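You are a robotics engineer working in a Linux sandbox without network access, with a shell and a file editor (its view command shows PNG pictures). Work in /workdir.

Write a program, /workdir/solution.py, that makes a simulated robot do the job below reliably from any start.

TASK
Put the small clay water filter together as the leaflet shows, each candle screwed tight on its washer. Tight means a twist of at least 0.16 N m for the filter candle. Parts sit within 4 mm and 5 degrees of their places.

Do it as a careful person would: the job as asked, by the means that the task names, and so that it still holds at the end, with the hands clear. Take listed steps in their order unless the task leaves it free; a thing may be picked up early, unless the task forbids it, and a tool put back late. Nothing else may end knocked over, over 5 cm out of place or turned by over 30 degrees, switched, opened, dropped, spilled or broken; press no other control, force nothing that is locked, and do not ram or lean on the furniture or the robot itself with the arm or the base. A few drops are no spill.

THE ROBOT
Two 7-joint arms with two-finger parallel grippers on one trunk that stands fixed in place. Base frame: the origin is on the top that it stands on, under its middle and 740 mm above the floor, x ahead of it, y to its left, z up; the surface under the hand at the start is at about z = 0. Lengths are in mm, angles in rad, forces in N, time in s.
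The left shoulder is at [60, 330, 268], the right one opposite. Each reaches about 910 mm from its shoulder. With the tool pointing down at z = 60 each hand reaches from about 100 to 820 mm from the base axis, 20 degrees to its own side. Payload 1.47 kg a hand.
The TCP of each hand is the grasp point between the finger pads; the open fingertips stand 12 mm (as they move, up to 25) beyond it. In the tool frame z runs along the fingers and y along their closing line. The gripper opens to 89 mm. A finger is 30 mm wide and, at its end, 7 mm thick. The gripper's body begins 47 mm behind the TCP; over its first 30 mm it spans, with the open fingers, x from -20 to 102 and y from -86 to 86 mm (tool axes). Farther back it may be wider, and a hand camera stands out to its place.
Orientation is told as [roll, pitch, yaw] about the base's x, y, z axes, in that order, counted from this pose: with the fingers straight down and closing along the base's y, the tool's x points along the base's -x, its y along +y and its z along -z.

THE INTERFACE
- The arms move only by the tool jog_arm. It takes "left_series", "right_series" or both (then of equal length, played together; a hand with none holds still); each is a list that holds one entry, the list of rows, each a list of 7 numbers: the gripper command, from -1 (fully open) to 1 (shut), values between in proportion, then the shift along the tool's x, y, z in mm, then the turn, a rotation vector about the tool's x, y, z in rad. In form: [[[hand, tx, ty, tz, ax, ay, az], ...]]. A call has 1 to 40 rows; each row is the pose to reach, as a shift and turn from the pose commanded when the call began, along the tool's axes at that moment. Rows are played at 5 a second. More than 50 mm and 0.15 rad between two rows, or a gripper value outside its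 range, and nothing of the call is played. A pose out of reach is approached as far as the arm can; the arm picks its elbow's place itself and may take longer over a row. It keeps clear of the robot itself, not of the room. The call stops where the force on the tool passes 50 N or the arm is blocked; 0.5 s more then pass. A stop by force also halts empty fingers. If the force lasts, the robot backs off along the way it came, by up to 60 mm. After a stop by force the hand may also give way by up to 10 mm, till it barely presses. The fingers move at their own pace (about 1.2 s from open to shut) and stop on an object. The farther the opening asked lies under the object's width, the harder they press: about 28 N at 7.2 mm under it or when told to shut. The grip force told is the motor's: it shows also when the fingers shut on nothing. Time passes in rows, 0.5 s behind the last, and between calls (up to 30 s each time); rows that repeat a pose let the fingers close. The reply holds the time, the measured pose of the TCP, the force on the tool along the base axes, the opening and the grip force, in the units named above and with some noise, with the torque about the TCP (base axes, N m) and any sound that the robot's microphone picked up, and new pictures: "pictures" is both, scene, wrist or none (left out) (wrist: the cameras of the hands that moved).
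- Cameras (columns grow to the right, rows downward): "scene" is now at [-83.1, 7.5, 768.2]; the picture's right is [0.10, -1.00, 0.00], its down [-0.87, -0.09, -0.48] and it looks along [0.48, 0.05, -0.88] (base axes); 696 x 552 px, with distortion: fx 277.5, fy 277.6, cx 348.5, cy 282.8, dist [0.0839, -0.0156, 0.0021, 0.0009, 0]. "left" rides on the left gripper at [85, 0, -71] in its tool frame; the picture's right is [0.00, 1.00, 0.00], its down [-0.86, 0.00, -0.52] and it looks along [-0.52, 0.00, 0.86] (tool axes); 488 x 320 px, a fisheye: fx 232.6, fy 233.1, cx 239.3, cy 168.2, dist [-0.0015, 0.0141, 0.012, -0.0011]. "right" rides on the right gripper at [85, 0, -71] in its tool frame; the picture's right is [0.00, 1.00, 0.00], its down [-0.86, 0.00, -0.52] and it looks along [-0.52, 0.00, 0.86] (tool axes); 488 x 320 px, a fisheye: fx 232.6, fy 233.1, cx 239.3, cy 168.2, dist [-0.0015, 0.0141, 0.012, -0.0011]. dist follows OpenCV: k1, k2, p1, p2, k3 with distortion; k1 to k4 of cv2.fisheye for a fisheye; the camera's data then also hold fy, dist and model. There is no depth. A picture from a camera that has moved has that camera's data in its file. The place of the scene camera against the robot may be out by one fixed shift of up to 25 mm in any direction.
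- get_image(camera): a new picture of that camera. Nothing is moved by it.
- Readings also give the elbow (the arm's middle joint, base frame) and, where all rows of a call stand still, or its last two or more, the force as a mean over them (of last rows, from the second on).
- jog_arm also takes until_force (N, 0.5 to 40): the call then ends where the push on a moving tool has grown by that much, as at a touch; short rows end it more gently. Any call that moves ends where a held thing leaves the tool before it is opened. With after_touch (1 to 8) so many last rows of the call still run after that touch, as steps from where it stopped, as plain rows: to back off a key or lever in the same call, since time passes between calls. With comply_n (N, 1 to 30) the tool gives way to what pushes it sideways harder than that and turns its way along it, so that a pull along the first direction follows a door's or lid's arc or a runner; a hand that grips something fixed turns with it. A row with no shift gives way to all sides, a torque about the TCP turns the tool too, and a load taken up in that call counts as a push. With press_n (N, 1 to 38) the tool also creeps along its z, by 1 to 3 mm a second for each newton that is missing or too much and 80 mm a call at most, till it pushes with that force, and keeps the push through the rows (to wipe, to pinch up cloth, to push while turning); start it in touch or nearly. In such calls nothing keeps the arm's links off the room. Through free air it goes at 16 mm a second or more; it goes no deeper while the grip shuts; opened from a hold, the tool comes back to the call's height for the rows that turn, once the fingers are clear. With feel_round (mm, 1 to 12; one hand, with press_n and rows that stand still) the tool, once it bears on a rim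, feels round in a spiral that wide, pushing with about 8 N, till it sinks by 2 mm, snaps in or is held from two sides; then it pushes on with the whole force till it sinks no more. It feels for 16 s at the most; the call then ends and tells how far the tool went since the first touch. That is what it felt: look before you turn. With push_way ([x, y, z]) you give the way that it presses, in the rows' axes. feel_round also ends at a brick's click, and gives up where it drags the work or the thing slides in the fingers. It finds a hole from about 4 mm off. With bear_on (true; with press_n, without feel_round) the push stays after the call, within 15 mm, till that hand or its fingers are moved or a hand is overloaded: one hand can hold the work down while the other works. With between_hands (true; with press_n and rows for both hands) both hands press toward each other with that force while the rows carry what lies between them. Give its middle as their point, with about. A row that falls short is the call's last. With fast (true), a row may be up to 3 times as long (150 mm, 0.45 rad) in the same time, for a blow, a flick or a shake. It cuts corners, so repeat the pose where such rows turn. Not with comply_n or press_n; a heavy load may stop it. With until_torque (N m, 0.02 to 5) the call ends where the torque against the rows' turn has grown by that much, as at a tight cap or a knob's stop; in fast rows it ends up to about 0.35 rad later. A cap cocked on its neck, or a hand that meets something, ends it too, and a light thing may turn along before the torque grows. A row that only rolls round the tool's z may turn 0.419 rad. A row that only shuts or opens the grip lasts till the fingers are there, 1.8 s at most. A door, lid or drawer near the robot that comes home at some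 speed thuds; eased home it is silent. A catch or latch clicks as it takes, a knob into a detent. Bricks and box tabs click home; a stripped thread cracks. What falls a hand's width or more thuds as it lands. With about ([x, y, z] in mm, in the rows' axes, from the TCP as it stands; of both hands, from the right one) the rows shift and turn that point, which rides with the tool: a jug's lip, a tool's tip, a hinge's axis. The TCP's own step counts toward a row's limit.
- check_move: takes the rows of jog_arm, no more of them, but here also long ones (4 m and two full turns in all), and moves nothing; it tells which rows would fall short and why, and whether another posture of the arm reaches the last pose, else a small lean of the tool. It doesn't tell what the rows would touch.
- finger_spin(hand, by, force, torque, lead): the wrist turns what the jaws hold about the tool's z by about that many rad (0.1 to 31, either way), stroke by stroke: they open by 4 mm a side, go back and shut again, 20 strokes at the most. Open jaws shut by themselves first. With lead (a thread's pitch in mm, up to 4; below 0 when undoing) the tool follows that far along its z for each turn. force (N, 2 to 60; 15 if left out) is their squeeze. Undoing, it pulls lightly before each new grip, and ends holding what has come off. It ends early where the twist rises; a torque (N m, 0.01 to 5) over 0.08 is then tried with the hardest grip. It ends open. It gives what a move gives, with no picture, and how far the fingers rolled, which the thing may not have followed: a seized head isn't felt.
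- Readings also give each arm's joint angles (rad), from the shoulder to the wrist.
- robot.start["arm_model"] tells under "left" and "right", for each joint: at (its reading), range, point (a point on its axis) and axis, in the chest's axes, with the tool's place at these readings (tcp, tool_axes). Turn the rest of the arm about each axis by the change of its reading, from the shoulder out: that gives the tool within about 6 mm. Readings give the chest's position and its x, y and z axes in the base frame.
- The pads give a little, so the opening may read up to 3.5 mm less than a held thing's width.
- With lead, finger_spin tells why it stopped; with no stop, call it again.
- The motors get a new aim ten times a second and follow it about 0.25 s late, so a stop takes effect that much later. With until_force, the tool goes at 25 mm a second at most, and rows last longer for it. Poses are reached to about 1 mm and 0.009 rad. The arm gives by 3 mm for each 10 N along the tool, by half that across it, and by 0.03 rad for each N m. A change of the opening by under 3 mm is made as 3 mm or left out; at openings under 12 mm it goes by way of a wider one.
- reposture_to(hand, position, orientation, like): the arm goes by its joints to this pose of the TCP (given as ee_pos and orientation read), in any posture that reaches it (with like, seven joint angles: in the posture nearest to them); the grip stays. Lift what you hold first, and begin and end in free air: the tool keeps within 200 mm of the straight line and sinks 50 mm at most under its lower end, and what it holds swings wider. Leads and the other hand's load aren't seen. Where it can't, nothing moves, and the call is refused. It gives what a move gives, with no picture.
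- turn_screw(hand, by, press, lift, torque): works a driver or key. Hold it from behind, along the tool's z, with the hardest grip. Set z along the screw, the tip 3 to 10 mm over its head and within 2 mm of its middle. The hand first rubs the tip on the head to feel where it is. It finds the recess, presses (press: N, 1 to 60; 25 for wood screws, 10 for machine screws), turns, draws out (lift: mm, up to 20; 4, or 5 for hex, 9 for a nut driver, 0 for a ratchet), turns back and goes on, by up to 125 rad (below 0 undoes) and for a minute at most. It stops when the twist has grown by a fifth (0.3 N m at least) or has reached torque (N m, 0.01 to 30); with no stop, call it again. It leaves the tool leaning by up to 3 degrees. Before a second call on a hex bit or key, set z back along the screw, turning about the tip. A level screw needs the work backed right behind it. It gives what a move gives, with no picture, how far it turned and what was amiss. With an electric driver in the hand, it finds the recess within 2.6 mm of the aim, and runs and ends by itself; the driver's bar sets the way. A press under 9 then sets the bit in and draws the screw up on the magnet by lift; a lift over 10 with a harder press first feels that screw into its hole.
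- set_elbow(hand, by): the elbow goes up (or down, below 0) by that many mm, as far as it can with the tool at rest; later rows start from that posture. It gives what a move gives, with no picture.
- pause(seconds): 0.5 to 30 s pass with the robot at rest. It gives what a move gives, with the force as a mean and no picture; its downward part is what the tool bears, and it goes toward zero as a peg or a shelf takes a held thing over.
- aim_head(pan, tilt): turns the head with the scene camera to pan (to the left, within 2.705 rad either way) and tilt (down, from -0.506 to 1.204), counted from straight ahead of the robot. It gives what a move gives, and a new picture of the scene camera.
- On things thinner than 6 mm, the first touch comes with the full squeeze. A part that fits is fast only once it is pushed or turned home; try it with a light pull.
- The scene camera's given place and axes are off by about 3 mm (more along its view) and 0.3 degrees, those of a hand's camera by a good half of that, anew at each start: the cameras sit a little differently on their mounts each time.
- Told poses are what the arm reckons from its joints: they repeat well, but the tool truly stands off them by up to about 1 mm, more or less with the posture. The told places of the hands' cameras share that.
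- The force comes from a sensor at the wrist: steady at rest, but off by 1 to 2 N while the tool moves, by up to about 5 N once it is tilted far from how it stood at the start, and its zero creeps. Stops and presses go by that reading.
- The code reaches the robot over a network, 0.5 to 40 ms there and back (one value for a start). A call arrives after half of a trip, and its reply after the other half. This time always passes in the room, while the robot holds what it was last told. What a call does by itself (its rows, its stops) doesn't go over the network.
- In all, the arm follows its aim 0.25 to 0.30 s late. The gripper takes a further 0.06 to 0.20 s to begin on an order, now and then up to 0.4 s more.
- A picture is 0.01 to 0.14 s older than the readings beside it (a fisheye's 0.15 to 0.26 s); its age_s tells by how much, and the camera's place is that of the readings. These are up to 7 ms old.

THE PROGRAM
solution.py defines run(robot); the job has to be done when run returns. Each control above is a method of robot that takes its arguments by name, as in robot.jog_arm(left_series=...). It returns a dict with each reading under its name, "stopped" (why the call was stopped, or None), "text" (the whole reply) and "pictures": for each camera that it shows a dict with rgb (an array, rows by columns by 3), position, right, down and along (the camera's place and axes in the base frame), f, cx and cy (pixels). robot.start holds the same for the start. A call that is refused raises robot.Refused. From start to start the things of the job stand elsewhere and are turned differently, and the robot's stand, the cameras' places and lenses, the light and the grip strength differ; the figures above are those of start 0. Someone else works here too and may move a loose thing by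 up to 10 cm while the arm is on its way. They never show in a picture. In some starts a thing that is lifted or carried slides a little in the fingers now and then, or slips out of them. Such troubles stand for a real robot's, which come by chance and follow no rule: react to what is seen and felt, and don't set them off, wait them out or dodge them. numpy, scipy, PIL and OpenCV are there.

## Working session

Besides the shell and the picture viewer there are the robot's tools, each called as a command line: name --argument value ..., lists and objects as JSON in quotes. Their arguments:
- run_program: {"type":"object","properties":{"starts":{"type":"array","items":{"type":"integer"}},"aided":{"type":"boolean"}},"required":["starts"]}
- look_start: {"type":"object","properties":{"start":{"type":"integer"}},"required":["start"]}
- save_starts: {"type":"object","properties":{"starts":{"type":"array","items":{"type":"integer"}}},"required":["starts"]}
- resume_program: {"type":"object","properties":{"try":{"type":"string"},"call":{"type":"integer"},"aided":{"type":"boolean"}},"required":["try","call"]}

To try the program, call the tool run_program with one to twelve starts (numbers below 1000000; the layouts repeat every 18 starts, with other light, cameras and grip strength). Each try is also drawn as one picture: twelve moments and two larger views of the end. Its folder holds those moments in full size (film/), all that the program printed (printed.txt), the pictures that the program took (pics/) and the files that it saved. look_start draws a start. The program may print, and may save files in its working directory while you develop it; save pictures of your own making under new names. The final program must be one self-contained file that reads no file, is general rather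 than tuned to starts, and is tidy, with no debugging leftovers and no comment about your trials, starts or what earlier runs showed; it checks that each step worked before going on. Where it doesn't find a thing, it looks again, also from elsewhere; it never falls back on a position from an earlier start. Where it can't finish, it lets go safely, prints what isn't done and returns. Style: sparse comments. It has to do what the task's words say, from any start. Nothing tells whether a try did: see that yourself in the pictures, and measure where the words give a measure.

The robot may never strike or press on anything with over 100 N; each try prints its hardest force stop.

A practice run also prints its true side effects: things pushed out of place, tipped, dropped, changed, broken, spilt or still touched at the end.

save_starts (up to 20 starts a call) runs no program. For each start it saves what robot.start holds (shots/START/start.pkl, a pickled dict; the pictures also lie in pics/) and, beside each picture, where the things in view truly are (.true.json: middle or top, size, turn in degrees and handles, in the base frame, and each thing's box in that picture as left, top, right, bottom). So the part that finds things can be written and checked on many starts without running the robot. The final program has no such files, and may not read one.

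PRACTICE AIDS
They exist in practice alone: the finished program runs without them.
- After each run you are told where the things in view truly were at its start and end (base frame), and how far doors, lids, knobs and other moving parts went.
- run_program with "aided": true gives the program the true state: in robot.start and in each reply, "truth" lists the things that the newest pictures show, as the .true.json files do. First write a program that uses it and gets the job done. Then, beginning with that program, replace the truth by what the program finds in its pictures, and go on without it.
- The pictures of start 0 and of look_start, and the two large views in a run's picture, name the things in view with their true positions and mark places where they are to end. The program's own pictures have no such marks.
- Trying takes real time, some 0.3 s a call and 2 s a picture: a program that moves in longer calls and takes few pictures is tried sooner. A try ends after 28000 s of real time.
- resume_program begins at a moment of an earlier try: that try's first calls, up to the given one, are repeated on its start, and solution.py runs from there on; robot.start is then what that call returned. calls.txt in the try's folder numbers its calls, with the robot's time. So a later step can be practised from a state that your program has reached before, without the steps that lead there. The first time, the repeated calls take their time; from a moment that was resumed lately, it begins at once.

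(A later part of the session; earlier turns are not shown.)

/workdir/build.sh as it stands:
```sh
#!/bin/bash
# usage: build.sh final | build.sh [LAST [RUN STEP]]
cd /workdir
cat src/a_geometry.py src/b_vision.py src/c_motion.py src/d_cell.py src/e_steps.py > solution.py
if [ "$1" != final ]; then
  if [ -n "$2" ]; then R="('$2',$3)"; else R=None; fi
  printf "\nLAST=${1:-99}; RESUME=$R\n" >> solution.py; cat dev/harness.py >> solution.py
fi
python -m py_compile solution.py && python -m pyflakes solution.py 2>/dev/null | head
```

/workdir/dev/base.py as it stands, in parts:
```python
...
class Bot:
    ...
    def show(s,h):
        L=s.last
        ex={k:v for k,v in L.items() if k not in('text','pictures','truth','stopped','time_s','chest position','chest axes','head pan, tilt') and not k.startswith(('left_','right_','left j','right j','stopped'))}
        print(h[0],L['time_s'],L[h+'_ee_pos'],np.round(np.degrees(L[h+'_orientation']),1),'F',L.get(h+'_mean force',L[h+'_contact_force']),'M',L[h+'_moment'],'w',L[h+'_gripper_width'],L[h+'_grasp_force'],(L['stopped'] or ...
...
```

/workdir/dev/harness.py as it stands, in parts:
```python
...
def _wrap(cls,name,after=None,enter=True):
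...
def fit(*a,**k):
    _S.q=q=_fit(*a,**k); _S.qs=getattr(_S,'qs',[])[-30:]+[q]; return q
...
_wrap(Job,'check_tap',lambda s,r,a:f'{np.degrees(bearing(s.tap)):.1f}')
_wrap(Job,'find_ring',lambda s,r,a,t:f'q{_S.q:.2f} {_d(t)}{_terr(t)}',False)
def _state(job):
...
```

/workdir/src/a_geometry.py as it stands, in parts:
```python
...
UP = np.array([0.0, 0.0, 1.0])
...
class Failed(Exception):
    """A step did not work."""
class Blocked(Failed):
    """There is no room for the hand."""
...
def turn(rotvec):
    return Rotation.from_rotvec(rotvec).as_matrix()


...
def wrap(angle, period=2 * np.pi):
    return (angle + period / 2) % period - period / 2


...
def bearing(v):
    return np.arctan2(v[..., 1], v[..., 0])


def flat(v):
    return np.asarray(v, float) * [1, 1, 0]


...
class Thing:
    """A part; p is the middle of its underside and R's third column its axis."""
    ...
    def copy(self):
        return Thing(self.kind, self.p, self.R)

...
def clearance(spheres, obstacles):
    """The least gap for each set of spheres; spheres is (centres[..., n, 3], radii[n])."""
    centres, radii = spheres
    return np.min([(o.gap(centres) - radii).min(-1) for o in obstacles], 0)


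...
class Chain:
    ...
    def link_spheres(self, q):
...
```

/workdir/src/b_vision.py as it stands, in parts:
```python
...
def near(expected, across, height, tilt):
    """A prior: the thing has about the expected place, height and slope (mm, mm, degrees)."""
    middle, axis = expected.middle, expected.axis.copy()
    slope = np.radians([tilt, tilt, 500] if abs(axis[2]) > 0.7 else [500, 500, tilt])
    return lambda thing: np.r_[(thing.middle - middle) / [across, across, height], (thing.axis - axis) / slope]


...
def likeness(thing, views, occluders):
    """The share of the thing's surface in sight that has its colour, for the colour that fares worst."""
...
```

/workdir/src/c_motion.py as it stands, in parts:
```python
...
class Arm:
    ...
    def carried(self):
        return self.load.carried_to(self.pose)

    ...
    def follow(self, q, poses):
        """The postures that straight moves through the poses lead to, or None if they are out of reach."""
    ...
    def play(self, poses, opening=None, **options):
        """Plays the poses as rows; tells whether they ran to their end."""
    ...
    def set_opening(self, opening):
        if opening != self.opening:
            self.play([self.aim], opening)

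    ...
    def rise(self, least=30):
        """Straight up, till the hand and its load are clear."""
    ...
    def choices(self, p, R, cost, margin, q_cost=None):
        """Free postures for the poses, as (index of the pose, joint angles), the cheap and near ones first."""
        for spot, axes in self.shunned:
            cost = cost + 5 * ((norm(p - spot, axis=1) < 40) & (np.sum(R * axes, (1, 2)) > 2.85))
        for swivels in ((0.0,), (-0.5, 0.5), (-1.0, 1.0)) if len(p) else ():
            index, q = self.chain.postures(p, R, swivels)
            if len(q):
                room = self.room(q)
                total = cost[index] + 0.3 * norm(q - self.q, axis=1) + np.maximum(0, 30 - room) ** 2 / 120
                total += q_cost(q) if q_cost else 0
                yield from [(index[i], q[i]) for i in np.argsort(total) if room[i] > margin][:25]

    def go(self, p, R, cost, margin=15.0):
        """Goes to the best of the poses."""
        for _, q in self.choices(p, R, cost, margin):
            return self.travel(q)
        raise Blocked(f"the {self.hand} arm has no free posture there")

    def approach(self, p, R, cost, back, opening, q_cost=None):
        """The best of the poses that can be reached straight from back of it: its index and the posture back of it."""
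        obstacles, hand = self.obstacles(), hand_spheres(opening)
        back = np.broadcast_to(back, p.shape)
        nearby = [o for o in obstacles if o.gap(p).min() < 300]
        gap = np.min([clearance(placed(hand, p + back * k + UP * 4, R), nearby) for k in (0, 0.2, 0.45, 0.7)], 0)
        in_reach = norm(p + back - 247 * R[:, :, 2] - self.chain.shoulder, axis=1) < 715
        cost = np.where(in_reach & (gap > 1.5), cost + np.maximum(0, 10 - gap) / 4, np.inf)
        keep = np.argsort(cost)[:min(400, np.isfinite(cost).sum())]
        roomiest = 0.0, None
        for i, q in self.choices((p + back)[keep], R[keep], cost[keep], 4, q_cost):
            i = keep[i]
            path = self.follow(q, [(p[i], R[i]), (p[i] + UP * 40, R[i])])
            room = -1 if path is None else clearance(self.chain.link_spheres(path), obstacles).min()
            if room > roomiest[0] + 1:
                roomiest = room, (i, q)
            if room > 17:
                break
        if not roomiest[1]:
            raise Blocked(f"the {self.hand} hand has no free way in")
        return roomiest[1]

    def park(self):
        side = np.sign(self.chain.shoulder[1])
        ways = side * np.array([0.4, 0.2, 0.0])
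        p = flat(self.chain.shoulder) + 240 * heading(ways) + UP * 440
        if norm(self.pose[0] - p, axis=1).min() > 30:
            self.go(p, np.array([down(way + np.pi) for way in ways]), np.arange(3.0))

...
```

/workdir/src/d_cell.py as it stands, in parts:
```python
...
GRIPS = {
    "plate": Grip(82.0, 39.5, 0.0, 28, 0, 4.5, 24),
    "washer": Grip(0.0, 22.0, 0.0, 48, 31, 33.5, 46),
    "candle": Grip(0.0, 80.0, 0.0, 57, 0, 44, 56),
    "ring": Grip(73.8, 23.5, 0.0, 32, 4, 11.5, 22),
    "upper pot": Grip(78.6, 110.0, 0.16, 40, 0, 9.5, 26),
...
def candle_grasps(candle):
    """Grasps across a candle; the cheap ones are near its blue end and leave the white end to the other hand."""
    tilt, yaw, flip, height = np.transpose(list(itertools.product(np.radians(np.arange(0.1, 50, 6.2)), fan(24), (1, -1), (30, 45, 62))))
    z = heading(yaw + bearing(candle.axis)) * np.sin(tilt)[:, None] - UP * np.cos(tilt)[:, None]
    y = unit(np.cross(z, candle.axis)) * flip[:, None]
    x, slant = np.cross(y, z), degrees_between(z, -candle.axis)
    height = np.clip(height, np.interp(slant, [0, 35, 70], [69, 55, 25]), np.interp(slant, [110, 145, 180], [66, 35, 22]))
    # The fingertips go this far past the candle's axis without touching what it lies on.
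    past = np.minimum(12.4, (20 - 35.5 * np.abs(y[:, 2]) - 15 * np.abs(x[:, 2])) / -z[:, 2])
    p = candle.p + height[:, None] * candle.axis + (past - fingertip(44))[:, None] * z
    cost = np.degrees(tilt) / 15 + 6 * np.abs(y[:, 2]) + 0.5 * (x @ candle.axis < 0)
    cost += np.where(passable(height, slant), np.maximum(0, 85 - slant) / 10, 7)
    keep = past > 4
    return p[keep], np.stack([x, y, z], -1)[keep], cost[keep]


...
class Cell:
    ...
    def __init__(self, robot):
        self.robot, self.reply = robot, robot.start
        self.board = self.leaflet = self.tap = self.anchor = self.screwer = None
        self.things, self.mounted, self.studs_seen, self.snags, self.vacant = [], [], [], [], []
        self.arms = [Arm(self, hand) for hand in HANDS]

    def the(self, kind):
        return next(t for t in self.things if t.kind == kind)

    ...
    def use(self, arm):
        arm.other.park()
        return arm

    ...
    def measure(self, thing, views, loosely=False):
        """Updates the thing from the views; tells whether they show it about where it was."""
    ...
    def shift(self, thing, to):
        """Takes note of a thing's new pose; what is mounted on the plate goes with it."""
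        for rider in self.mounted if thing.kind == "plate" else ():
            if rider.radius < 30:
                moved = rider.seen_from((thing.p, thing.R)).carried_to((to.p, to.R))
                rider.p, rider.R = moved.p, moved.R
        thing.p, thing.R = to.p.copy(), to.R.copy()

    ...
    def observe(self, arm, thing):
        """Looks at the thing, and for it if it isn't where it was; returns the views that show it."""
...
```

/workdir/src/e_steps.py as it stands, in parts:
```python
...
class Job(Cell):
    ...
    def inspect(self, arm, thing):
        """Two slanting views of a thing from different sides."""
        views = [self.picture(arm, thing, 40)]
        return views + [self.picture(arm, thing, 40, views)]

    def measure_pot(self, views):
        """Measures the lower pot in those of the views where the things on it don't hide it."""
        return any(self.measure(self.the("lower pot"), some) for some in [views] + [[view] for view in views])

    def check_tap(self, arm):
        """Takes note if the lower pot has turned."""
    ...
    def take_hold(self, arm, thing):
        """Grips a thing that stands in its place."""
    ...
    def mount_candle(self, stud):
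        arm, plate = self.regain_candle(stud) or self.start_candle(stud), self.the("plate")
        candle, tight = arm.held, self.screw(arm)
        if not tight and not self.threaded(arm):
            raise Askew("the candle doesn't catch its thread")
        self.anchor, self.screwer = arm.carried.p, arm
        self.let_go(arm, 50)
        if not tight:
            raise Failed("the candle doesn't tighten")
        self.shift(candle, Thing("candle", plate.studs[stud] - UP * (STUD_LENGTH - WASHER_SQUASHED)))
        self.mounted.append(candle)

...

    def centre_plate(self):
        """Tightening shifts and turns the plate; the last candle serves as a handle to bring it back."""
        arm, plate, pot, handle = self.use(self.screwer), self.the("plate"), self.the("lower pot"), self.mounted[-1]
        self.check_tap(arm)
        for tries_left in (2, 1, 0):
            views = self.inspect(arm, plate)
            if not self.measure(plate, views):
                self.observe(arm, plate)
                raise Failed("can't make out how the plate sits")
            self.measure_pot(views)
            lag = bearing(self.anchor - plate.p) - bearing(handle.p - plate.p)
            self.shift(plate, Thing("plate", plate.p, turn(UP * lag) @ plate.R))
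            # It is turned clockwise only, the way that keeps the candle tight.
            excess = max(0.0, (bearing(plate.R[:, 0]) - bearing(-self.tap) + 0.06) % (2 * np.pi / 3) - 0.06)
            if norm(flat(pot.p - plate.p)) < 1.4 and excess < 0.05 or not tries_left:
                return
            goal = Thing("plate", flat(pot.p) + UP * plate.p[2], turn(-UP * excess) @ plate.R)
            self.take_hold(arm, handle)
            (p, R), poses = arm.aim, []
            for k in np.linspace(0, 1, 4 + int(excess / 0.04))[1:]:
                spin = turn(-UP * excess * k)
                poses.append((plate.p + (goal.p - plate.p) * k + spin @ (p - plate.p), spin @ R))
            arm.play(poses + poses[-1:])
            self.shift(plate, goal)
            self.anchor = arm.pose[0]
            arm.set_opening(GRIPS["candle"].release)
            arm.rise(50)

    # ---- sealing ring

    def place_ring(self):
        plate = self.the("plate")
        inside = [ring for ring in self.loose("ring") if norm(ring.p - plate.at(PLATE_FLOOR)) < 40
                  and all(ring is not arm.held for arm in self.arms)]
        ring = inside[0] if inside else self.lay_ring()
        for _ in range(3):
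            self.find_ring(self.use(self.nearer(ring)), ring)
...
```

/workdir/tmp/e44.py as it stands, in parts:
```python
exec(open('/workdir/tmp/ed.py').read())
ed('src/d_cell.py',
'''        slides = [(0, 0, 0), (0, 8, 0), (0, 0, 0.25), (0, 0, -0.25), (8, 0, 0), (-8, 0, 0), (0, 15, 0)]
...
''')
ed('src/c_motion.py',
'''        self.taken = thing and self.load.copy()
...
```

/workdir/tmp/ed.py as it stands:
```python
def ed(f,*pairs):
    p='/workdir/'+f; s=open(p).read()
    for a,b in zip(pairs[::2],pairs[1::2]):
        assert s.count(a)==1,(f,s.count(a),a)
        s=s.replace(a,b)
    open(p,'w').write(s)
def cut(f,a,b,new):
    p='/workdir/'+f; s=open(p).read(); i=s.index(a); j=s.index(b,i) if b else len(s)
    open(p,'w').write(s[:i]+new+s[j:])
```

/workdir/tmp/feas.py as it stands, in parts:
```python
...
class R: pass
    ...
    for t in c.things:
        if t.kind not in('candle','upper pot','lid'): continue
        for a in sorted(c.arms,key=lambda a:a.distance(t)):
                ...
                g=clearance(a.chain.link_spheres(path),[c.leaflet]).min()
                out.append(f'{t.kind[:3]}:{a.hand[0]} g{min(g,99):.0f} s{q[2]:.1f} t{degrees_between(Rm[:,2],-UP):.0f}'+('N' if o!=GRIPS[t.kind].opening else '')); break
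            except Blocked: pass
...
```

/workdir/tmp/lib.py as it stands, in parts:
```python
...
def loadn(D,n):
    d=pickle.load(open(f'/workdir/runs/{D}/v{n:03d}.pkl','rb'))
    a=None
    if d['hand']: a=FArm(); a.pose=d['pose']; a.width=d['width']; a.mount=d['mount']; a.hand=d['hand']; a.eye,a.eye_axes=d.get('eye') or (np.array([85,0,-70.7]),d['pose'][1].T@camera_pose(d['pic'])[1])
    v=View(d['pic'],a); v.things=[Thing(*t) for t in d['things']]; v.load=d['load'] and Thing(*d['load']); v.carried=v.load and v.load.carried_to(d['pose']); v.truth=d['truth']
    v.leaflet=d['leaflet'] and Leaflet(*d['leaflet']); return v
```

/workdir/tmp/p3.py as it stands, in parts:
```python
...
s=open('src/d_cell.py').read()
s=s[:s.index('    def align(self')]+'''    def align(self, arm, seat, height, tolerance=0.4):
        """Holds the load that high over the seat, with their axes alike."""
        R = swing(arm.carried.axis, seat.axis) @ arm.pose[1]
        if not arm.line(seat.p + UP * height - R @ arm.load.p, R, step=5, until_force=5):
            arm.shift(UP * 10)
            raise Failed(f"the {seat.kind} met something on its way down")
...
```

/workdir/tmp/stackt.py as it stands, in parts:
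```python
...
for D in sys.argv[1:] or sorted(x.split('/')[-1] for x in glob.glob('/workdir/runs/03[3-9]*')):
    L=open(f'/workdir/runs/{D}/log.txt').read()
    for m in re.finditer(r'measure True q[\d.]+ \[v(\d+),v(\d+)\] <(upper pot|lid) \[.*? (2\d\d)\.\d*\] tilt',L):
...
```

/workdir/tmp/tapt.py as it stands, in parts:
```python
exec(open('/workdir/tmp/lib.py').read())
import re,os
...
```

View /workdir/tmp/v.png

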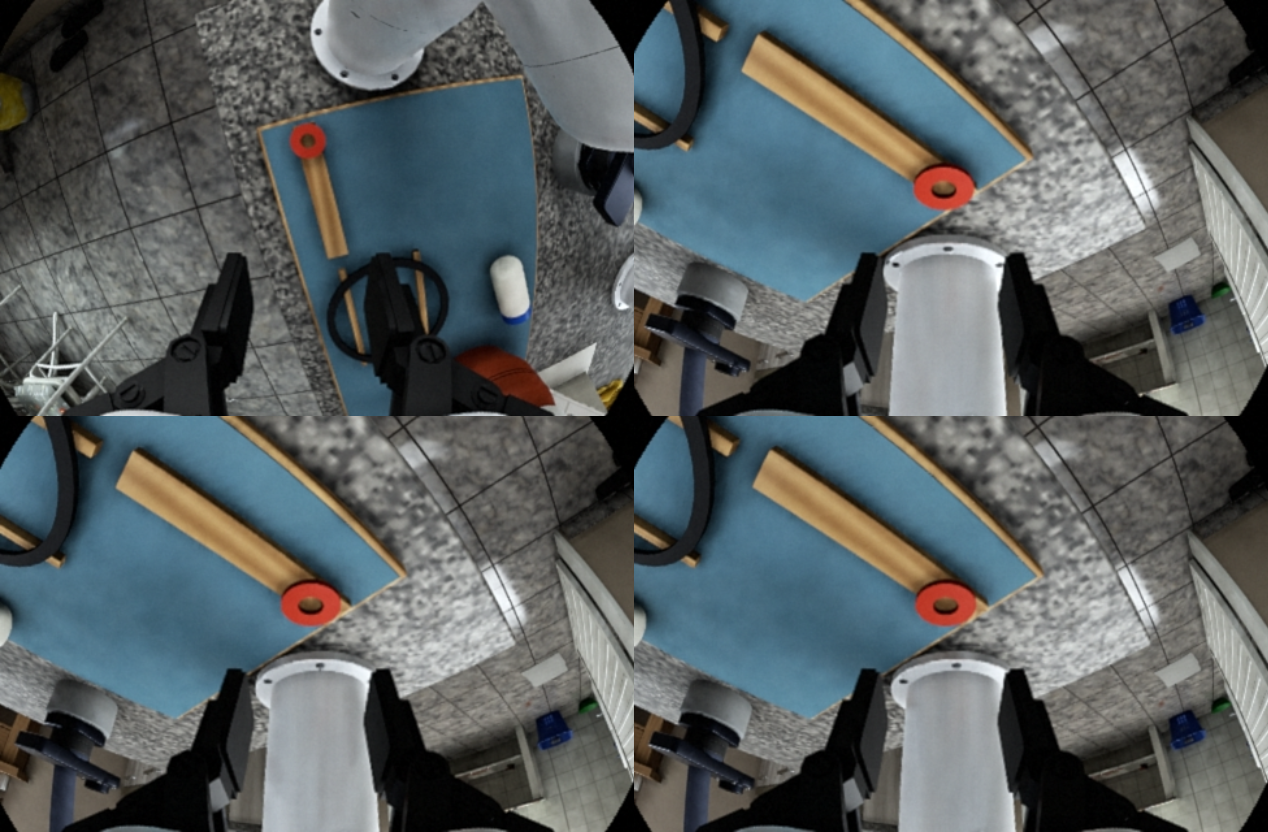

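```bash
cd /workdir && python tmp/feas.py > tmp/feas_old.txt; cat > tmp/e45.py <<'E'
exec(open('/workdir/tmp/ed.py').read())
ed('src/c_motion.py',
'''        """Free postures for the poses, as (index of the pose, joint angles), the cheap and near ones first."""''',
'''        """Free postures for the poses, as (index of the pose, joint angles, cost), the cheap and near ones first."""''',
'''yield from [(index[i], q[i]) for i in''','''yield from [(index[i], q[i], total[i]) for i in''',
'''for _, q in self.choices(p, R, cost, margin):''','''for _, q, _ in self.choices(p, R, cost, margin):''')
cut('src/c_motion.py','''        roomiest = 0.0, None''','''    def park(''','''        best = np.inf, None
        for i, q, total in self.choices((p + back)[keep], R[keep], cost[keep], 4, q_cost):
            i = keep[i]
            path = self.follow(q, [(p[i], R[i]), (p[i] + UP * 40, R[i])]) if total < best[0] else None
            room = -1 if path is None else clearance(self.chain.link_spheres(path), obstacles).min()
            total += max(0, 18 - room) ** 2 / 40
            if room > 0 and total < best[0]:
                best = total, (i, q)
            if room > 17:
                break
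        if not best[1]:
            raise Blocked(f"the {self.hand} hand has no free way in")
        return best[1]

''')
ed('src/d_cell.py','cost = np.degrees(tilt) / 15 + 6 * np.abs(y[:, 2])','cost = np.degrees(tilt) / 15 + 12 * np.abs(y[:, 2])')
E
python tmp/e45.py; sed -i "s/if t.kind not in('candle','upper pot','lid'): continue/if t.kind not in('candle','upper pot','lid') and not(t.kind=='washer' and t.p[1]<-300): continue/; s/t{degrees_between(Rm\[:,2\],-UP):.0f}'/t{degrees_between(Rm[:,2],-UP):.0f} y{abs(Rm[2,1])*57:.0f}'+(f' {np.degrees(bearing(Rm[:,0]))%180:.0f}' if t.kind=='washer' else '')/" tmp/feas.py; time python tmp/feas.py > tmp/feas_new.txt; sed 's/ g99 s0.0 t0 y0//g; s/ g99//g; s/ s0.0//g' tmp/feas_new.txt; echo; sed 's/ g99 s0.0 t0//g; s/ g99//g; s/ s0.0//g' tmp/feas_old.txt | awk '$1==2||$1==8||$1==10||$1==13||$1==14||$1==16||$1==17'
```

```text
0 upp:l t9 y9 lid:l was:l s1.0 t20 y0 45 can:l g76 t0 y0 can:l g66 t6 y2 can:l
1 upp:l t9 y9 lid:l was:l s1.0 t20 y0 45 can:l g20 t25 y7 can:l t13 y0 can:l g58 t0 y0
2 upp:l g29 t9 y9 lid:l g54 t0 y0 can:l g39 t13 y0 can:l g21 s-0.5 t6 y0 can:l g24 t0 y0
3 upp:l t9 y9 lid:l was:l g78 s1.0 t20 y0 45 can:l g75 t0 y0 can:l g39 t0 y0 can:l t13 y6
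4 upp:l t9 y9 lid:l was:l g82 s1.0 t20 y0 45 can:l g34 t6 y2 can:l t31 y9 can:BLOCKED
5 upp:l t9 y9 lid:l was:l g96 s1.0 t20 y0 45 can:l g26 t25 y0 can:l g83 t0 y0 can:l g87 t0 y0
6 upp:l g62 t11 y9 lid:l was:l g84 s1.0 t20 y0 45 can:l g85 t0 y0 can:l g46 t0 y0 can:l
7 upp:l g97 t9 y9 lid:l was:l g83 s1.0 t20 y0 45 can:l g51 t0 y0 can:l can:l g24 t19 y0
8 upp:l g35 t9 y9 lid:l g53 t0 y0 can:l g26 t6 y2 can:l g41 t19 y18 can:l g17 s-0.5 t13 y0
9 upp:l t9 y9 lid:l was:l g89 s1.0 t20 y0 45 can:l g68 t0 y0 can:l g29 t19 y18 can:l g90 t0 y0
10 upp:l g32 t9 y9 lid:l g51 t0 y0 can:l g19 t0 y0 can:l g47 t13 y0 can:l g23 s-0.5 t0 y0
11 upp:l t9 y9 lid:l was:l g80 s1.0 t20 y0 45 can:l g74 t13 y0 can:l g32 t6 y2 can:l g35 t19 y0
12 upp:l t9 y9 lid:l was:l s1.0 t20 y0 45 can:l g55 t13 y3 can:l g85 t0 y0 can:l
13 upp:l g29 t9 y9 lid:l g47 t0 y0 can:l g24 s-0.5 t0 y0 can:l g33 s-0.5 t0 y0 can:l g59 t0 y0
14 upp:l g24 t9 y9 lid:l g47 t0 y0 can:l g5 s-0.5 t19 y10 can:l g22 t0 y0 can:l g48 t0 y0
15 upp:l t9 y9 lid:l was:l s1.0 t20 y0 45 can:l g39 t13 y6 can:l g77 t25 y21 can:l t6 y0
16 upp:l g38 t9 y9 lid:l g56 t0 y0 can:l g15 s-0.5 t0 y0 can:l g25 t0 y0 can:l g51 t13 y0
17 upp:l g29 t9 y9 lid:l g47 t0 y0 can:l g27 s-0.5 t0 y0 can:l g17 t13 y0 can:l g58 t0 y0

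2 upp:l g29 t9 lid:l g54 t0 can:l g28 t19 can:l g21 s-0.5 t6 can:l g24 t0
8 upp:l g35 t9 lid:l g53 t0 can:l g26 t6 can:l g41 t19 can:l g17 s-0.5 t13
10 upp:l g32 t9 lid:l g51 t0 can:l g19 t0 can:l g47 t13 can:l g23 s-0.5 t0
13 upp:l g29 t9 lid:l g47 t0 can:l g24 s-0.5 t0 can:l g33 s-0.5 t0 can:l g59 t0
14 upp:l g24 t9 lid:l g47 t0 can:l g9 s-0.5 t25 can:l g22 t0 can:l g48 t0
16 upp:l g38 t9 lid:l g56 t0 can:l g15 s-0.5 t0 can:l g25 t0 can:l g51 t13
17 upp:l g29 t9 lid:l g47 t0 can:l g27 s-0.5 t0 can:l g26 s-0.5 t25 can:l g58 t0
real	0m37.130s
user	0m35.641s
sys	0m1.668s
```

```bash
cd /workdir && cat > tmp/cyaw.py <<'E'
exec(open('/workdir/tmp/lib.py').read())
import re,os
for D in sorted(os.listdir('/workdir/runs')):
    if not D.startswith(('041','042','043')): continue
    L=open(f'/workdir/runs/{D}/log.txt').read()
    if '> centre_plate' not in L: continue
    L=L[L.index('> centre_plate'):]; L=L[:L.find('> place_ring')]
    for m in list(re.finditer(r'= measure True q\S+ \[v(\d+),v(\d+)\] <plate \[([^\]]*)\].*ty(\S+) yaw (\S+)',L))[:2]:
        vs=[loadn(D,int(m[i])) for i in (1,2)]; th=vs[1].things
        plate=[t for t in th if t.kind=='plate'][0]; cs=[t for t in th if t.kind=='candle']
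        old=plate.p.copy(); c=np.array(m[3].split(),float); d=flat(c-plate.middle)
        for t in th:
            if t.kind in('plate','candle','washer'): t.p=t.p+d
        ty=np.radians(float(m[4])-30)
        res=[]
        best=None
        for lag in np.radians(np.arange(-30,31,6)):
            S=turn(UP*lag); trial=[Thing('candle',plate.p+S@(t.p-plate.p)) for t in cs]
            sc=np.mean([likeness(t,vs,[o for o in trial if o is not t]+[plate]) for t in trial])
            if best is None or sc>best[0]: best=sc,lag,trial
        trial=best[2]
        for t in trial:
            q=fit(t,vs,near(t,30,.7,.4),[o for o in trial if o is not t]+[plate])
            res.append((q,np.degrees(wrap(bearing(t.p-plate.p)-ty,2*np.pi/3)),norm(flat(t.p-plate.p))))
        print(D[:3],D[9:],m[1],f'est {np.degrees(wrap(np.radians(float(m[5]))-ty,2*np.pi/3)):5.1f} sc {best[0]:.2f}',' | '.join(f'q{q:.2f} {e:5.1f} r{r:.1f}' for q,e,r in res))
E
python tmp/cyaw.py
```

```text
041 104 61 est   1.6 sc 0.68 q0.56  -0.2 r41.8 | q0.62   0.2 r41.4 | q0.68  -0.5 r42.1
041 104 63 est   1.6 sc 0.72 q0.61  -0.2 r41.9 | q0.65   0.3 r41.4 | q0.71  -0.4 r41.6
041 105 59 est   7.0 sc 0.86 q0.75   0.2 r42.1 | q0.75  -0.0 r41.9 | q0.74   0.4 r42.4
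041 105 61 est  -0.7 sc 0.84 q0.53  -0.7 r42.0 | q0.73  -0.2 r41.9 | q0.62   0.3 r42.1
041 110 55 est   8.4 sc 0.84 q0.64  -0.8 r41.8 | q0.60  -0.2 r42.2 | q0.66  -0.2 r42.0
041 110 57 est  -2.1 sc 0.83 q0.67  -0.4 r42.3 | q0.57  -0.2 r42.3 | q0.57  -0.2 r42.1
041 111 59 est   5.1 sc 0.82 q0.53  -0.3 r41.8 | q0.69  -0.4 r42.1 | q0.71  -0.2 r42.3
041 111 61 est  -0.8 sc 0.82 q0.72  -0.4 r41.8 | q0.60  -0.0 r42.3 | q0.47  -1.0 r41.9
041 112 59 est   6.4 sc 0.85 q0.62   0.3 r41.7 | q0.62   0.5 r42.3 | q0.65   0.4 r41.6
041 112 61 est  -0.7 sc 0.86 q0.60  -0.5 r42.3 | q0.70  -0.5 r41.9 | q0.59  -0.4 r41.9
041 114 62 est   3.9 sc 0.83 q0.67   0.5 r42.3 | q0.62   0.4 r41.9 | q0.66   0.5 r41.9
041 114 64 est  -0.7 sc 0.85 q0.72  -0.0 r41.8 | q0.59   0.2 r42.3 | q0.52  -0.2 r41.9
041 116 64 est   6.2 sc 0.84 q0.69   0.1 r42.4 | q0.72  -0.2 r42.2 | q0.70   0.0 r41.9
041 116 66 est   0.9 sc 0.80 q0.64   0.8 r42.0 | q0.65  -0.1 r42.0 | q0.66  -0.5 r42.3
041 118 66 est   8.2 sc 0.79 q0.72  -0.5 r42.0 | q0.67  -0.4 r41.9 | q0.66   0.2 r42.0
041 118 68 est  -1.1 sc 0.83 q0.74  -0.2 r41.9 | q0.71  -0.1 r41.5 | q0.70  -0.1 r42.3
041 121 61 est   6.4 sc 0.87 q0.72   0.0 r41.9 | q0.76  -0.0 r42.0 | q0.77   0.0 r42.4
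041 121 63 est   0.0 sc 0.83 q0.59   0.3 r41.9 | q0.58  -0.1 r42.0 | q0.68  -0.2 r42.2
041 122 81 est   7.4 sc 0.85 q0.58  -0.4 r41.7 | q0.62  -0.2 r41.9 | q0.55   0.0 r41.9
041 122 83 est  -0.8 sc 0.81 q0.69  -0.4 r41.9 | q0.58  -0.0 r41.6 | q0.62  -0.3 r41.7
041 124 66 est   7.1 sc 0.85 q0.71   0.5 r42.0 | q0.79   0.4 r42.5 | q0.71   0.6 r42.1
041 124 68 est  -0.4 sc 0.87 q0.70  -0.0 r42.0 | q0.79   0.4 r42.3 | q0.73   0.3 r42.1
041 125 67 est   8.6 sc 0.87 q0.71   0.0 r42.1 | q0.72  -0.3 r42.0 | q0.77   0.1 r42.2
041 125 69 est   0.1 sc 0.84 q0.59  -0.4 r42.4 | q0.60  -0.3 r41.9 | q0.67  -0.3 r42.2
042 112 63 est   3.2 sc 0.83 q0.70   0.2 r41.9 | q0.68   0.1 r41.9 | q0.70   0.2 r42.3
042 112 65 est  -1.1 sc 0.85 q0.61  -0.7 r42.4 | q0.71  -0.7 r41.9 | q0.52  -1.1 r41.9
042 116 68 est   9.7 sc 0.81 q0.71   0.1 r42.2 | q0.65  -0.1 r41.9 | q0.67  -0.1 r41.9
042 116 70 est  -2.0 sc 0.83 q0.66   0.2 r42.3 | q0.57  -0.0 r41.8 | q0.64  -0.0 r42.3
042 122 74 est   6.8 sc 0.84 q0.65  -0.2 r41.8 | q0.72   0.2 r42.0 | q0.77  -0.3 r42.5
042 122 76 est  -2.6 sc 0.82 q0.72  -0.6 r41.7 | q0.75  -0.1 r42.2 | q0.76  -0.4 r42.3
042 207 62 est   4.9 sc 0.84 q0.72  -0.3 r42.1 | q0.61  -0.2 r41.6 | q0.64  -0.3 r42.0
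042 207 64 est  -0.9 sc 0.84 q0.52  -0.4 r41.9 | q0.73  -0.3 r41.9 | q0.62   0.2 r41.9
042 213 68 est   4.0 sc 0.84 q0.68  -0.3 r42.0 | q0.71  -0.4 r42.3 | q0.67  -0.1 r42.0
042 213 70 est  -0.4 sc 0.83 q0.51  -0.5 r42.0 | q0.72  -0.3 r42.0 | q0.56  -0.2 r42.3
043 112 64 est   6.2 sc 0.88 q0.74  -0.6 r42.3 | q0.76  -0.4 r42.1 | q0.76  -0.6 r42.0
043 112 66 est   0.2 sc 0.88 q0.64  -0.2 r42.3 | q0.57  -0.8 r42.0 | q0.69  -0.5 r42.0
043 118 71 est   4.5 sc 0.88 q0.66  -0.9 r41.9 | q0.69  -0.7 r42.1 | q0.72  -0.7 r42.0
043 118 73 est  -3.1 sc 0.85 q0.77  -0.7 r41.9 | q0.72  -0.8 r41.7 | q0.73  -0.8 r42.2
043 208 63 est   2.2 sc 0.87 q0.57   0.7 r41.7 | q0.55   0.2 r42.0 | q0.70  -0.1 r41.8
043 208 65 est  -0.9 sc 0.82 q0.72  -0.3 r41.6 | q0.67   0.0 r41.6 | q0.69  -0.1 r42.0
043 209 65 est   5.3 sc 0.84 q0.68  -0.3 r42.0 | q0.69  -0.3 r41.9 | q0.71  -0.2 r42.2
043 209 67 est  -0.9 sc 0.83 q0.56   0.2 r42.1 | q0.74  -0.2 r42.0 | q0.49  -0.8 r42.0
043 210 63 est   5.4 sc 0.81 q0.64   0.4 r42.0 | q0.66   0.3 r42.4 | q0.65   0.7 r42.6
043 210 65 est  -0.6 sc 0.83 q0.63   0.3 r42.2 | q0.72  -0.0 r41.9 | q0.52  -0.5 r42.1
```

```bash
cd /workdir && cat > tmp/e46.py <<'E'
exec(open('/workdir/tmp/ed.py').read())
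ed('src/d_cell.py','self.tap = self.anchor = self.screwer = None','self.tap = self.screwer = None')
ed('src/e_steps.py','''        self.anchor, self.screwer = arm.carried.p, arm
''','''        self.screwer = arm
''')
cut('src/e_steps.py','    def centre_plate(self):','    # ---- sealing ring','''    def measure_turn(self, views):
        """Measures the plate's turn by the candles on it; tells whether they show."""
        plate, candles = self.the("plate"), [t for t in self.mounted if t.kind == "candle"]
        turned = [[Thing("candle", plate.p + turn(UP * lag) @ (candle.p - plate.p)) for candle in candles]
                  for lag in np.radians(np.arange(-54, 55, 6))]
        trials = max(turned, key=lambda trio: sum(likeness(t, views, [o for o in trio + [plate] if o is not t]) for t in trio))
        lags = [wrap(bearing(trial.p - plate.p) - bearing(candle.p - plate.p)) for trial, candle in zip(trials, candles)
                if fit(trial, views, near(trial, 30, 0.7, 0.4), trials + [plate]) > 0.42]
        if len(lags) > 1:
            self.shift(plate, Thing("plate", plate.p, turn(UP * np.median(lags)) @ plate.R))
        return len(lags) > 1

    def centre_plate(self):
        """Tightening shifts and turns the plate; the last candle serves as a handle to bring it back."""
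        arm, plate, pot = self.use(self.screwer), self.the("plate"), self.the("lower pot")
        self.check_tap(arm)
        for tries_left in (2, 1, 0):
            views = self.inspect(arm, plate)
            if not (self.measure(plate, views) and self.measure_turn(views)):
                self.observe(arm, plate)
                raise Failed("can't make out how the plate sits")
            self.measure_pot(views)
            # It is turned clockwise only, the way that keeps the candle tight.
            excess = max(0.0, (bearing(plate.R[:, 0]) - bearing(-self.tap) + 0.06) % (2 * np.pi / 3) - 0.06)
            if norm(flat(pot.p - plate.p)) < 1.3 and excess < 0.035 or not tries_left:
                return
            goal = Thing("plate", flat(pot.p) + UP * plate.p[2], turn(-UP * excess) @ plate.R)
            self.take_hold(arm, self.mounted[-1])
            (p, R), poses = arm.aim, []
            for k in np.linspace(0, 1, 4 + int(excess / 0.04))[1:]:
                spin = turn(-UP * excess * k)
                poses.append((plate.p + (goal.p - plate.p) * k + spin @ (p - plate.p), spin @ R))
            arm.play(poses + poses[-1:])
            self.shift(plate, goal)
            arm.set_opening(GRIPS["candle"].release)
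            arm.rise(50)

''')
ed('dev/harness.py',"_wrap(Job,'find_ring'","_wrap(Job,'measure_turn',lambda s,r,a:f'{r} {np.degrees(bearing(s.the(\"plate\").R[:,0]))+30:.1f}',False)\n_wrap(Job,'find_ring'")
E
python tmp/e46.py && ./build.sh; grep -n "def take_hold" -A9 src/e_steps.py
```

```text
94:    def take_hold(self, arm, thing):
95-        """Grips a thing that stands in its place."""
96-        release = GRIPS[thing.kind].release
97-        arm.set_opening(release)
98-        p, R, cost = axial_grasps(thing, self.board)
99-        i, q = arm.approach(p, R, cost, -55 * R[:, :, 2], release, lambda q: np.abs(arm.roll_room(1, q) - 4))
100-        arm.travel(q)
101-        self.grasp(arm, thing, p[i], R[i])
102-
103-    def secure_candles(self):
```

run_program --starts '[216,217,218,219,220,221,222,223,224,226,229,230]' --aided true

```text
start 216: the program ran to its end; ended at 888 s after 546 calls; force stops 0; side effects: none; picture: runs/044_start216/film.png
truly, at the start (base frame, mm): candle plate middle [117.0, -145.0, 27.0], turned 45.0 degrees; rubber washer middle [197.0, -327.0, 21.0], turned 45.0 degrees; rubber washer middle [236.0, -287.0, 21.0], turned 45.0 degrees; rubber washer middle [276.0, -247.0, 21.0], turned 45.0 degrees; sealing ring middle [325.0, -134.0, 23.0], turned 45.0 degrees; upper clay pot middle [597.0, 336.0, 71.0], turned 45.0 degrees; clay lid middle [587.0, 127.0, 35.0], turned 45.0 degrees; filter candle middle [771.0, 226.0, 34.0], turned 167.0 degrees; filter candle middle [714.0, 191.0, 58.0], turned 45.0 degrees; filter candle middle [434.0, 265.0, 34.0], turned 45.0 degrees; filter leaflet middle [435.0, 484.0, 133.0], turned 44.0 degrees; yellow t-shirt middle [323.0, 660.0, 32.0], its own corners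 (two of the hem, then the upper outer ends) [[383.0, 608.0, 1.0], [326.0, 653.0, 1.0], [358.0, 765.0, 1.0], [308.0, 567.0, 1.0]], the middle of its top edge [280.0, 736.0, 5.0], 20% lying open; lower clay pot middle [393.0, 59.0, 85.0], turned 45.0 degrees; filter board middle [407.0, 46.0, 10.0], turned 45.0 degrees
truly, at the end (base frame, mm): candle plate middle [372.0, 81.0, 164.0], turned -74.0 degrees; upper clay pot middle [372.0, 81.0, 225.0], turned 45.0 degrees; clay lid middle [372.0, 81.0, 299.0], turned -45.0 degrees; filter leaflet middle [435.0, 484.0, 133.0], turned 44.0 degrees
The filter is put together.

start 217: the program ran to its end; ended at 972 s after 546 calls; force stops 0; side effects: none; picture: runs/044_start217/film.png
truly, at the start (base frame, mm): candle plate middle [117.0, -145.0, 27.0], turned 45.0 degrees; rubber washer middle [197.0, -327.0, 21.0], turned 45.0 degrees; rubber washer middle [236.0, -287.0, 21.0], turned 45.0 degrees; rubber washer middle [276.0, -247.0, 21.0], turned 45.0 degrees; sealing ring middle [325.0, -134.0, 23.0], turned 45.0 degrees; upper clay pot middle [598.0, 336.0, 71.0], turned 45.0 degrees; clay lid middle [587.0, 127.0, 35.0], turned 45.0 degrees; filter candle middle [740.0, 291.0, 34.0], turned -76.0 degrees; filter candle middle [835.0, 286.0, 22.0], turned 50.0 degrees; filter candle middle [240.0, 22.0, 34.0], turned -107.0 degrees; lower clay pot middle [393.0, 59.0, 85.0], turned 45.0 degrees; filter board middle [407.0, 46.0, 10.0], turned 45.0 degrees; filter leaflet middle [421.0, 469.0, 133.0], turned 45.0 degrees
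truly, at the end (base frame, mm): candle plate middle [372.0, 83.0, 164.0], turned -74.0 degrees; upper clay pot middle [372.0, 83.0, 225.0], turned 45.0 degrees; clay lid middle [372.0, 81.0, 299.0], turned -45.0 degrees; filter leaflet middle [421.0, 469.0, 133.0], turned 45.0 degrees
The filter is put together.

start 218: the program ran to its end; ended at 1041 s after 630 calls; force stops 0; side effects: none; picture: runs/044_start218/film.png
truly, at the start (base frame, mm): candle plate middle [435.0, -170.0, 27.0], turned 90.0 degrees; rubber washer middle [620.0, -242.0, 21.0], turned 90.0 degrees; rubber washer middle [620.0, -186.0, 21.0], turned 90.0 degrees; rubber washer middle [620.0, -130.0, 21.0], turned 90.0 degrees; sealing ring middle [575.0, -15.0, 23.0], turned 90.0 degrees; upper clay pot middle [485.0, 578.0, 71.0], turned -95.0 degrees; clay lid middle [575.0, 355.0, 35.0], turned 90.0 degrees; filter candle middle [615.0, 570.0, 58.0], turned 90.0 degrees; filter candle middle [653.0, 654.0, 27.0], turned 166.0 degrees; filter candle middle [273.0, 212.0, 23.0], turned 160.0 degrees; lower clay pot middle [486.0, 170.0, 85.0], turned 90.0 degrees; filter board middle [505.0, 170.0, 10.0], turned 90.0 degrees; filter leaflet middle [230.0, 460.0, 133.0], turned 90.0 degrees
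truly, at the end (base frame, mm): candle plate middle [455.0, 170.0, 164.0], turned 90.0 degrees; upper clay pot middle [455.0, 170.0, 225.0], turned -155.0 degrees; clay lid middle [456.0, 170.0, 299.0], turned 105.0 degrees; filter leaflet middle [230.0, 460.0, 133.0], turned 90.0 degrees
the candle isn't where it was; trying again
The filter is put together.

start 219: the program ran to its end; ended at 968 s after 587 calls; force stops 0; side effects: none; picture: runs/044_start219/film.png
truly, at the start (base frame, mm): candle plate middle [117.0, -145.0, 27.0], turned 45.0 degrees; rubber washer middle [197.0, -327.0, 21.0], turned 45.0 degrees; rubber washer middle [236.0, -287.0, 21.0], turned 45.0 degrees; rubber washer middle [276.0, -247.0, 21.0], turned 45.0 degrees; sealing ring middle [325.0, -134.0, 23.0], turned 45.0 degrees; upper clay pot middle [598.0, 336.0, 71.0], turned 45.0 degrees; clay lid middle [587.0, 127.0, 35.0], turned 45.0 degrees; filter candle middle [748.0, 309.0, 34.0], turned -122.0 degrees; filter candle middle [707.0, 207.0, 34.0], turned 69.0 degrees; filter candle middle [480.0, 203.0, 34.0], turned -36.0 degrees; filter leaflet middle [414.0, 448.0, 133.0], turned 44.0 degrees; yellow t-shirt middle [324.0, 660.0, 32.0], its own corners (two of the hem, then the upper outer ends) [[383.0, 607.0, 1.0], [326.0, 653.0, 1.0], [358.0, 765.0, 1.0], [308.0, 567.0, 1.0]], the middle of its top edge [280.0, 736.0, 5.0], 20% lying open
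truly, at the end (base frame, mm): candle plate middle [372.0, 82.0, 164.0], turned -75.0 degrees; upper clay pot middle [371.0, 81.0, 225.0], turned -45.0 degrees; clay lid middle [371.0, 81.0, 299.0], turned 105.0 degrees; filter leaflet middle [414.0, 448.0, 133.0], turned 44.0 degrees
the ring met something on its way down; trying again
The filter is put together.

start 220: the program ran to its end; ended at 1005 s after 582 calls; force stops 0; side effects: none; picture: runs/044_start220/film.png
truly, at the start (base frame, mm): candle plate middle [117.0, -145.0, 27.0], turned 45.0 degrees; rubber washer middle [197.0, -327.0, 21.0], turned 45.0 degrees; rubber washer middle [236.0, -287.0, 21.0], turned 45.0 degrees; rubber washer middle [276.0, -247.0, 21.0], turned 45.0 degrees; sealing ring middle [325.0, -134.0, 23.0], turned 45.0 degrees; upper clay pot middle [660.0, 408.0, 71.0], turned -47.0 degrees; clay lid middle [587.0, 127.0, 35.0], turned 45.0 degrees; filter candle middle [797.0, 211.0, 34.0], turned 33.0 degrees; filter candle middle [765.0, 277.0, 34.0], turned 117.0 degrees; filter candle middle [457.0, 199.0, 34.0], turned -123.0 degrees; lower clay pot middle [393.0, 59.0, 85.0], turned 45.0 degrees; filter board middle [407.0, 46.0, 10.0], turned 45.0 degrees; filter leaflet middle [417.0, 445.0, 133.0], turned 45.0 degrees
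truly, at the end (base frame, mm): candle plate middle [371.0, 82.0, 164.0], turned -74.0 degrees; upper clay pot middle [369.0, 82.0, 225.0], turned -31.0 degrees; clay lid middle [370.0, 81.0, 299.0], turned -42.0 degrees; filter leaflet middle [417.0, 445.0, 133.0], turned 45.0 degrees
The filter is put together.

start 221: the program ran to its end; ended at 939 s after 554 calls; force stops 0; side effects: none; picture: runs/044_start221/film.png
truly, at the start (base frame, mm): candle plate middle [117.0, -145.0, 27.0], turned 45.0 degrees; rubber washer middle [197.0, -327.0, 21.0], turned 45.0 degrees; rubber washer middle [236.0, -287.0, 21.0], turned 45.0 degrees; rubber washer middle [276.0, -247.0, 21.0], turned 45.0 degrees; sealing ring middle [325.0, -134.0, 23.0], turned 45.0 degrees; upper clay pot middle [598.0, 336.0, 71.0], turned 45.0 degrees; clay lid middle [587.0, 127.0, 35.0], turned 45.0 degrees; filter candle middle [709.0, 238.0, 34.0], turned 170.0 degrees; filter candle middle [879.0, 347.0, 22.0], turned -106.0 degrees; filter candle middle [414.0, 248.0, 34.0], turned -43.0 degrees; filter leaflet middle [423.0, 462.0, 133.0], turned 43.0 degrees; yellow t-shirt middle [324.0, 660.0, 32.0], its own corners (two of the hem, then the upper outer ends) [[383.0, 607.0, 1.0], [326.0, 653.0, 1.0], [358.0, 765.0, 1.0], [308.0, 567.0, 1.0]], the middle of its top edge [280.0, 736.0, 5.0], 20% lying open; lower clay pot middle [393.0, 59.0, 85.0], turned 45.0 degrees
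truly, at the end (base frame, mm): candle plate middle [372.0, 81.0, 164.0], turned -74.0 degrees; upper clay pot middle [371.0, 80.0, 225.0], turned 62.0 degrees; clay lid middle [372.0, 81.0, 299.0], turned -47.0 degrees; filter leaflet middle [423.0, 462.0, 133.0], turned 43.0 degrees
The filter is put together.

start 222: the program ran to its end; ended at 956 s after 565 calls; force stops 0; side effects: none; picture: runs/044_start222/film.png
truly, at the start (base frame, mm): candle plate middle [117.0, -145.0, 27.0], turned 45.0 degrees; rubber washer middle [197.0, -327.0, 21.0], turned 45.0 degrees; rubber washer middle [236.0, -287.0, 21.0], turned 45.0 degrees; rubber washer middle [276.0, -247.0, 21.0], turned 45.0 degrees; sealing ring middle [325.0, -134.0, 23.0], turned 45.0 degrees; upper clay pot middle [728.0, 390.0, 68.0], turned -132.0 degrees; clay lid middle [587.0, 127.0, 35.0], turned 45.0 degrees; filter candle middle [687.0, 220.0, 34.0], turned 144.0 degrees; filter candle middle [740.0, 171.0, 34.0], turned -47.0 degrees; filter candle middle [201.0, 61.0, 34.0], turned 173.0 degrees; lower clay pot middle [393.0, 59.0, 85.0], turned 45.0 degrees; filter board middle [407.0, 46.0, 10.0], turned 45.0 degrees; filter leaflet middle [417.0, 445.0, 133.0], turned 45.0 degrees
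truly, at the end (base frame, mm): candle plate middle [371.0, 82.0, 164.0], turned -76.0 degrees; upper clay pot middle [371.0, 80.0, 225.0], turned -12.0 degrees; clay lid middle [372.0, 80.0, 299.0], turned 75.0 degrees; filter leaflet middle [417.0, 445.0, 133.0], turned 45.0 degrees
The filter is put together.

start 223: the program ran to its end; ended at 1054 s after 613 calls; force stops 0; side effects: none; picture: runs/044_start223/film.png
truly, at the start (base frame, mm): candle plate middle [117.0, -145.0, 27.0], turned 45.0 degrees; rubber washer middle [197.0, -327.0, 21.0], turned 45.0 degrees; rubber washer middle [236.0, -287.0, 21.0], turned 45.0 degrees; rubber washer middle [276.0, -247.0, 21.0], turned 45.0 degrees; sealing ring middle [325.0, -134.0, 23.0], turned 45.0 degrees; upper clay pot middle [677.0, 377.0, 71.0], turned -138.0 degrees; clay lid middle [587.0, 127.0, 35.0], turned 45.0 degrees; filter candle middle [832.0, 305.0, 22.0], turned -89.0 degrees; filter candle middle [732.0, 202.0, 34.0], turned -132.0 degrees; filter candle middle [505.0, 246.0, 34.0], turned 27.0 degrees; filter leaflet middle [411.0, 445.0, 133.0], turned 45.0 degrees; yellow t-shirt middle [324.0, 660.0, 32.0], its own corners (two of the hem, then the upper outer ends) [[383.0, 607.0, 1.0], [326.0, 653.0, 1.0], [358.0, 765.0, 1.0], [308.0, 567.0, 1.0]], the middle of its top edge [280.0, 736.0, 5.0], 20% lying open
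truly, at the end (base frame, mm): candle plate middle [371.0, 81.0, 164.0], turned -75.0 degrees; upper clay pot middle [371.0, 82.0, 225.0], turned -167.0 degrees; clay lid middle [371.0, 81.0, 299.0], turned -45.0 degrees; filter leaflet middle [413.0, 447.0, 133.0], turned 45.0 degrees
The filter is put together.

start 224: the program ran to its end; ended at 991 s after 562 calls; force stops 0; side effects: none; picture: runs/044_start224/film.png
truly, at the start (base frame, mm): candle plate middle [435.0, -170.0, 27.0], turned 90.0 degrees; rubber washer middle [620.0, -242.0, 21.0], turned 90.0 degrees; rubber washer middle [620.0, -186.0, 21.0], turned 90.0 degrees; rubber washer middle [620.0, -130.0, 21.0], turned 90.0 degrees; sealing ring middle [575.0, -15.0, 23.0], turned 90.0 degrees; upper clay pot middle [435.0, 510.0, 71.0], turned 90.0 degrees; clay lid middle [575.0, 355.0, 35.0], turned 90.0 degrees; filter candle middle [595.0, 536.0, 34.0], turned 41.0 degrees; filter candle middle [580.0, 721.0, 22.0], turned -40.0 degrees; filter candle middle [307.0, 167.0, 22.0], turned -11.0 degrees; lower clay pot middle [486.0, 170.0, 85.0], turned 90.0 degrees; filter leaflet middle [230.0, 460.0, 133.0], turned 90.0 degrees; filter board middle [505.0, 170.0, 10.0], turned 90.0 degrees
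truly, at the end (base frame, mm): candle plate middle [454.0, 169.0, 164.0], turned 91.0 degrees; upper clay pot middle [455.0, 169.0, 225.0], turned -61.0 degrees; clay lid middle [455.0, 168.0, 299.0], turned 90.0 degrees; filter leaflet middle [230.0, 460.0, 133.0], turned 90.0 degrees
The filter is put together.

start 226: the program ran to its end; ended at 1005 s after 589 calls; force stops 0; side effects: none; picture: runs/044_start226/film.png
truly, at the start (base frame, mm): candle plate middle [375.0, -174.0, 27.0], turned 70.0 degrees; rubber washer middle [620.0, -242.0, 21.0], turned 90.0 degrees; rubber washer middle [620.0, -186.0, 21.0], turned 90.0 degrees; rubber washer middle [620.0, -130.0, 21.0], turned 90.0 degrees; sealing ring middle [575.0, -15.0, 23.0], turned 90.0 degrees; upper clay pot middle [435.0, 510.0, 71.0], turned 90.0 degrees; clay lid middle [575.0, 355.0, 35.0], turned 90.0 degrees; filter candle middle [648.0, 518.0, 34.0], turned -129.0 degrees; filter candle middle [558.0, 650.0, 27.0], turned 9.0 degrees; filter candle middle [432.0, 329.0, 34.0], turned 23.0 degrees; lower clay pot middle [486.0, 170.0, 85.0], turned 90.0 degrees; filter board middle [505.0, 170.0, 10.0], turned 90.0 degrees; filter leaflet middle [222.0, 481.0, 133.0], turned 91.0 degrees
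truly, at the end (base frame, mm): candle plate middle [455.0, 168.0, 164.0], turned 91.0 degrees; upper clay pot middle [455.0, 169.0, 225.0], turned 60.0 degrees; clay lid middle [455.0, 169.0, 299.0], turned 105.0 degrees; filter leaflet middle [222.0, 481.0, 133.0], turned 91.0 degrees
The filter is put together.

start 229: the program ran to its end; ended at 1034 s after 608 calls; force stops 0; side effects: none; picture: runs/044_start229/film.png
truly, at the start (base frame, mm): candle plate middle [435.0, -170.0, 27.0], turned 90.0 degrees; rubber washer middle [620.0, -242.0, 21.0], turned 90.0 degrees; rubber washer middle [620.0, -186.0, 21.0], turned 90.0 degrees; rubber washer middle [620.0, -130.0, 21.0], turned 90.0 degrees; sealing ring middle [575.0, -15.0, 23.0], turned 90.0 degrees; upper clay pot middle [435.0, 510.0, 71.0], turned 90.0 degrees; clay lid middle [575.0, 355.0, 35.0], turned 90.0 degrees; filter candle middle [596.0, 601.0, 34.0], turned -53.0 degrees; filter candle middle [529.0, 637.0, 28.0], turned 176.0 degrees; filter candle middle [411.0, 304.0, 34.0], turned 14.0 degrees; lower clay pot middle [486.0, 170.0, 85.0], turned 90.0 degrees; filter leaflet middle [224.0, 455.0, 133.0], turned 89.0 degrees; filter board middle [505.0, 170.0, 10.0], turned 90.0 degrees
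truly, at the end (base frame, mm): candle plate middle [454.0, 168.0, 164.0], turned 91.0 degrees; upper clay pot middle [454.0, 169.0, 225.0], turned 30.0 degrees; clay lid middle [454.0, 168.0, 299.0], turned 105.0 degrees; filter leaflet middle [224.0, 455.0, 133.0], turned 89.0 degrees
The filter is put together.

start 230: the program ran to its end; ended at 970 s after 587 calls; force stops 0; side effects: none; picture: runs/044_start230/film.png
truly, at the start (base frame, mm): candle plate middle [435.0, -170.0, 27.0], turned 90.0 degrees; rubber washer middle [620.0, -242.0, 21.0], turned 90.0 degrees; rubber washer middle [620.0, -186.0, 21.0], turned 90.0 degrees; rubber washer middle [620.0, -130.0, 21.0], turned 90.0 degrees; sealing ring middle [575.0, -15.0, 23.0], turned 90.0 degrees; upper clay pot middle [474.0, 562.0, 71.0], turned 160.0 degrees; clay lid middle [575.0, 355.0, 35.0], turned 90.0 degrees; filter candle middle [641.0, 742.0, 22.0], turned -74.0 degrees; filter candle middle [660.0, 478.0, 34.0], turned 179.0 degrees; filter candle middle [425.0, 383.0, 34.0], turned 144.0 degrees; lower clay pot middle [486.0, 170.0, 85.0], turned 90.0 degrees; filter board middle [505.0, 170.0, 10.0], turned 90.0 degrees; filter leaflet middle [223.0, 445.0, 133.0], turned 89.0 degrees
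truly, at the end (base frame, mm): candle plate middle [454.0, 170.0, 164.0], turned 91.0 degrees; upper clay pot middle [454.0, 170.0, 225.0], turned 25.0 degrees; clay lid middle [456.0, 170.0, 299.0], turned 105.0 degrees; filter leaflet middle [224.0, 444.0, 133.0], turned 89.0 degrees
The filter is put together.
```

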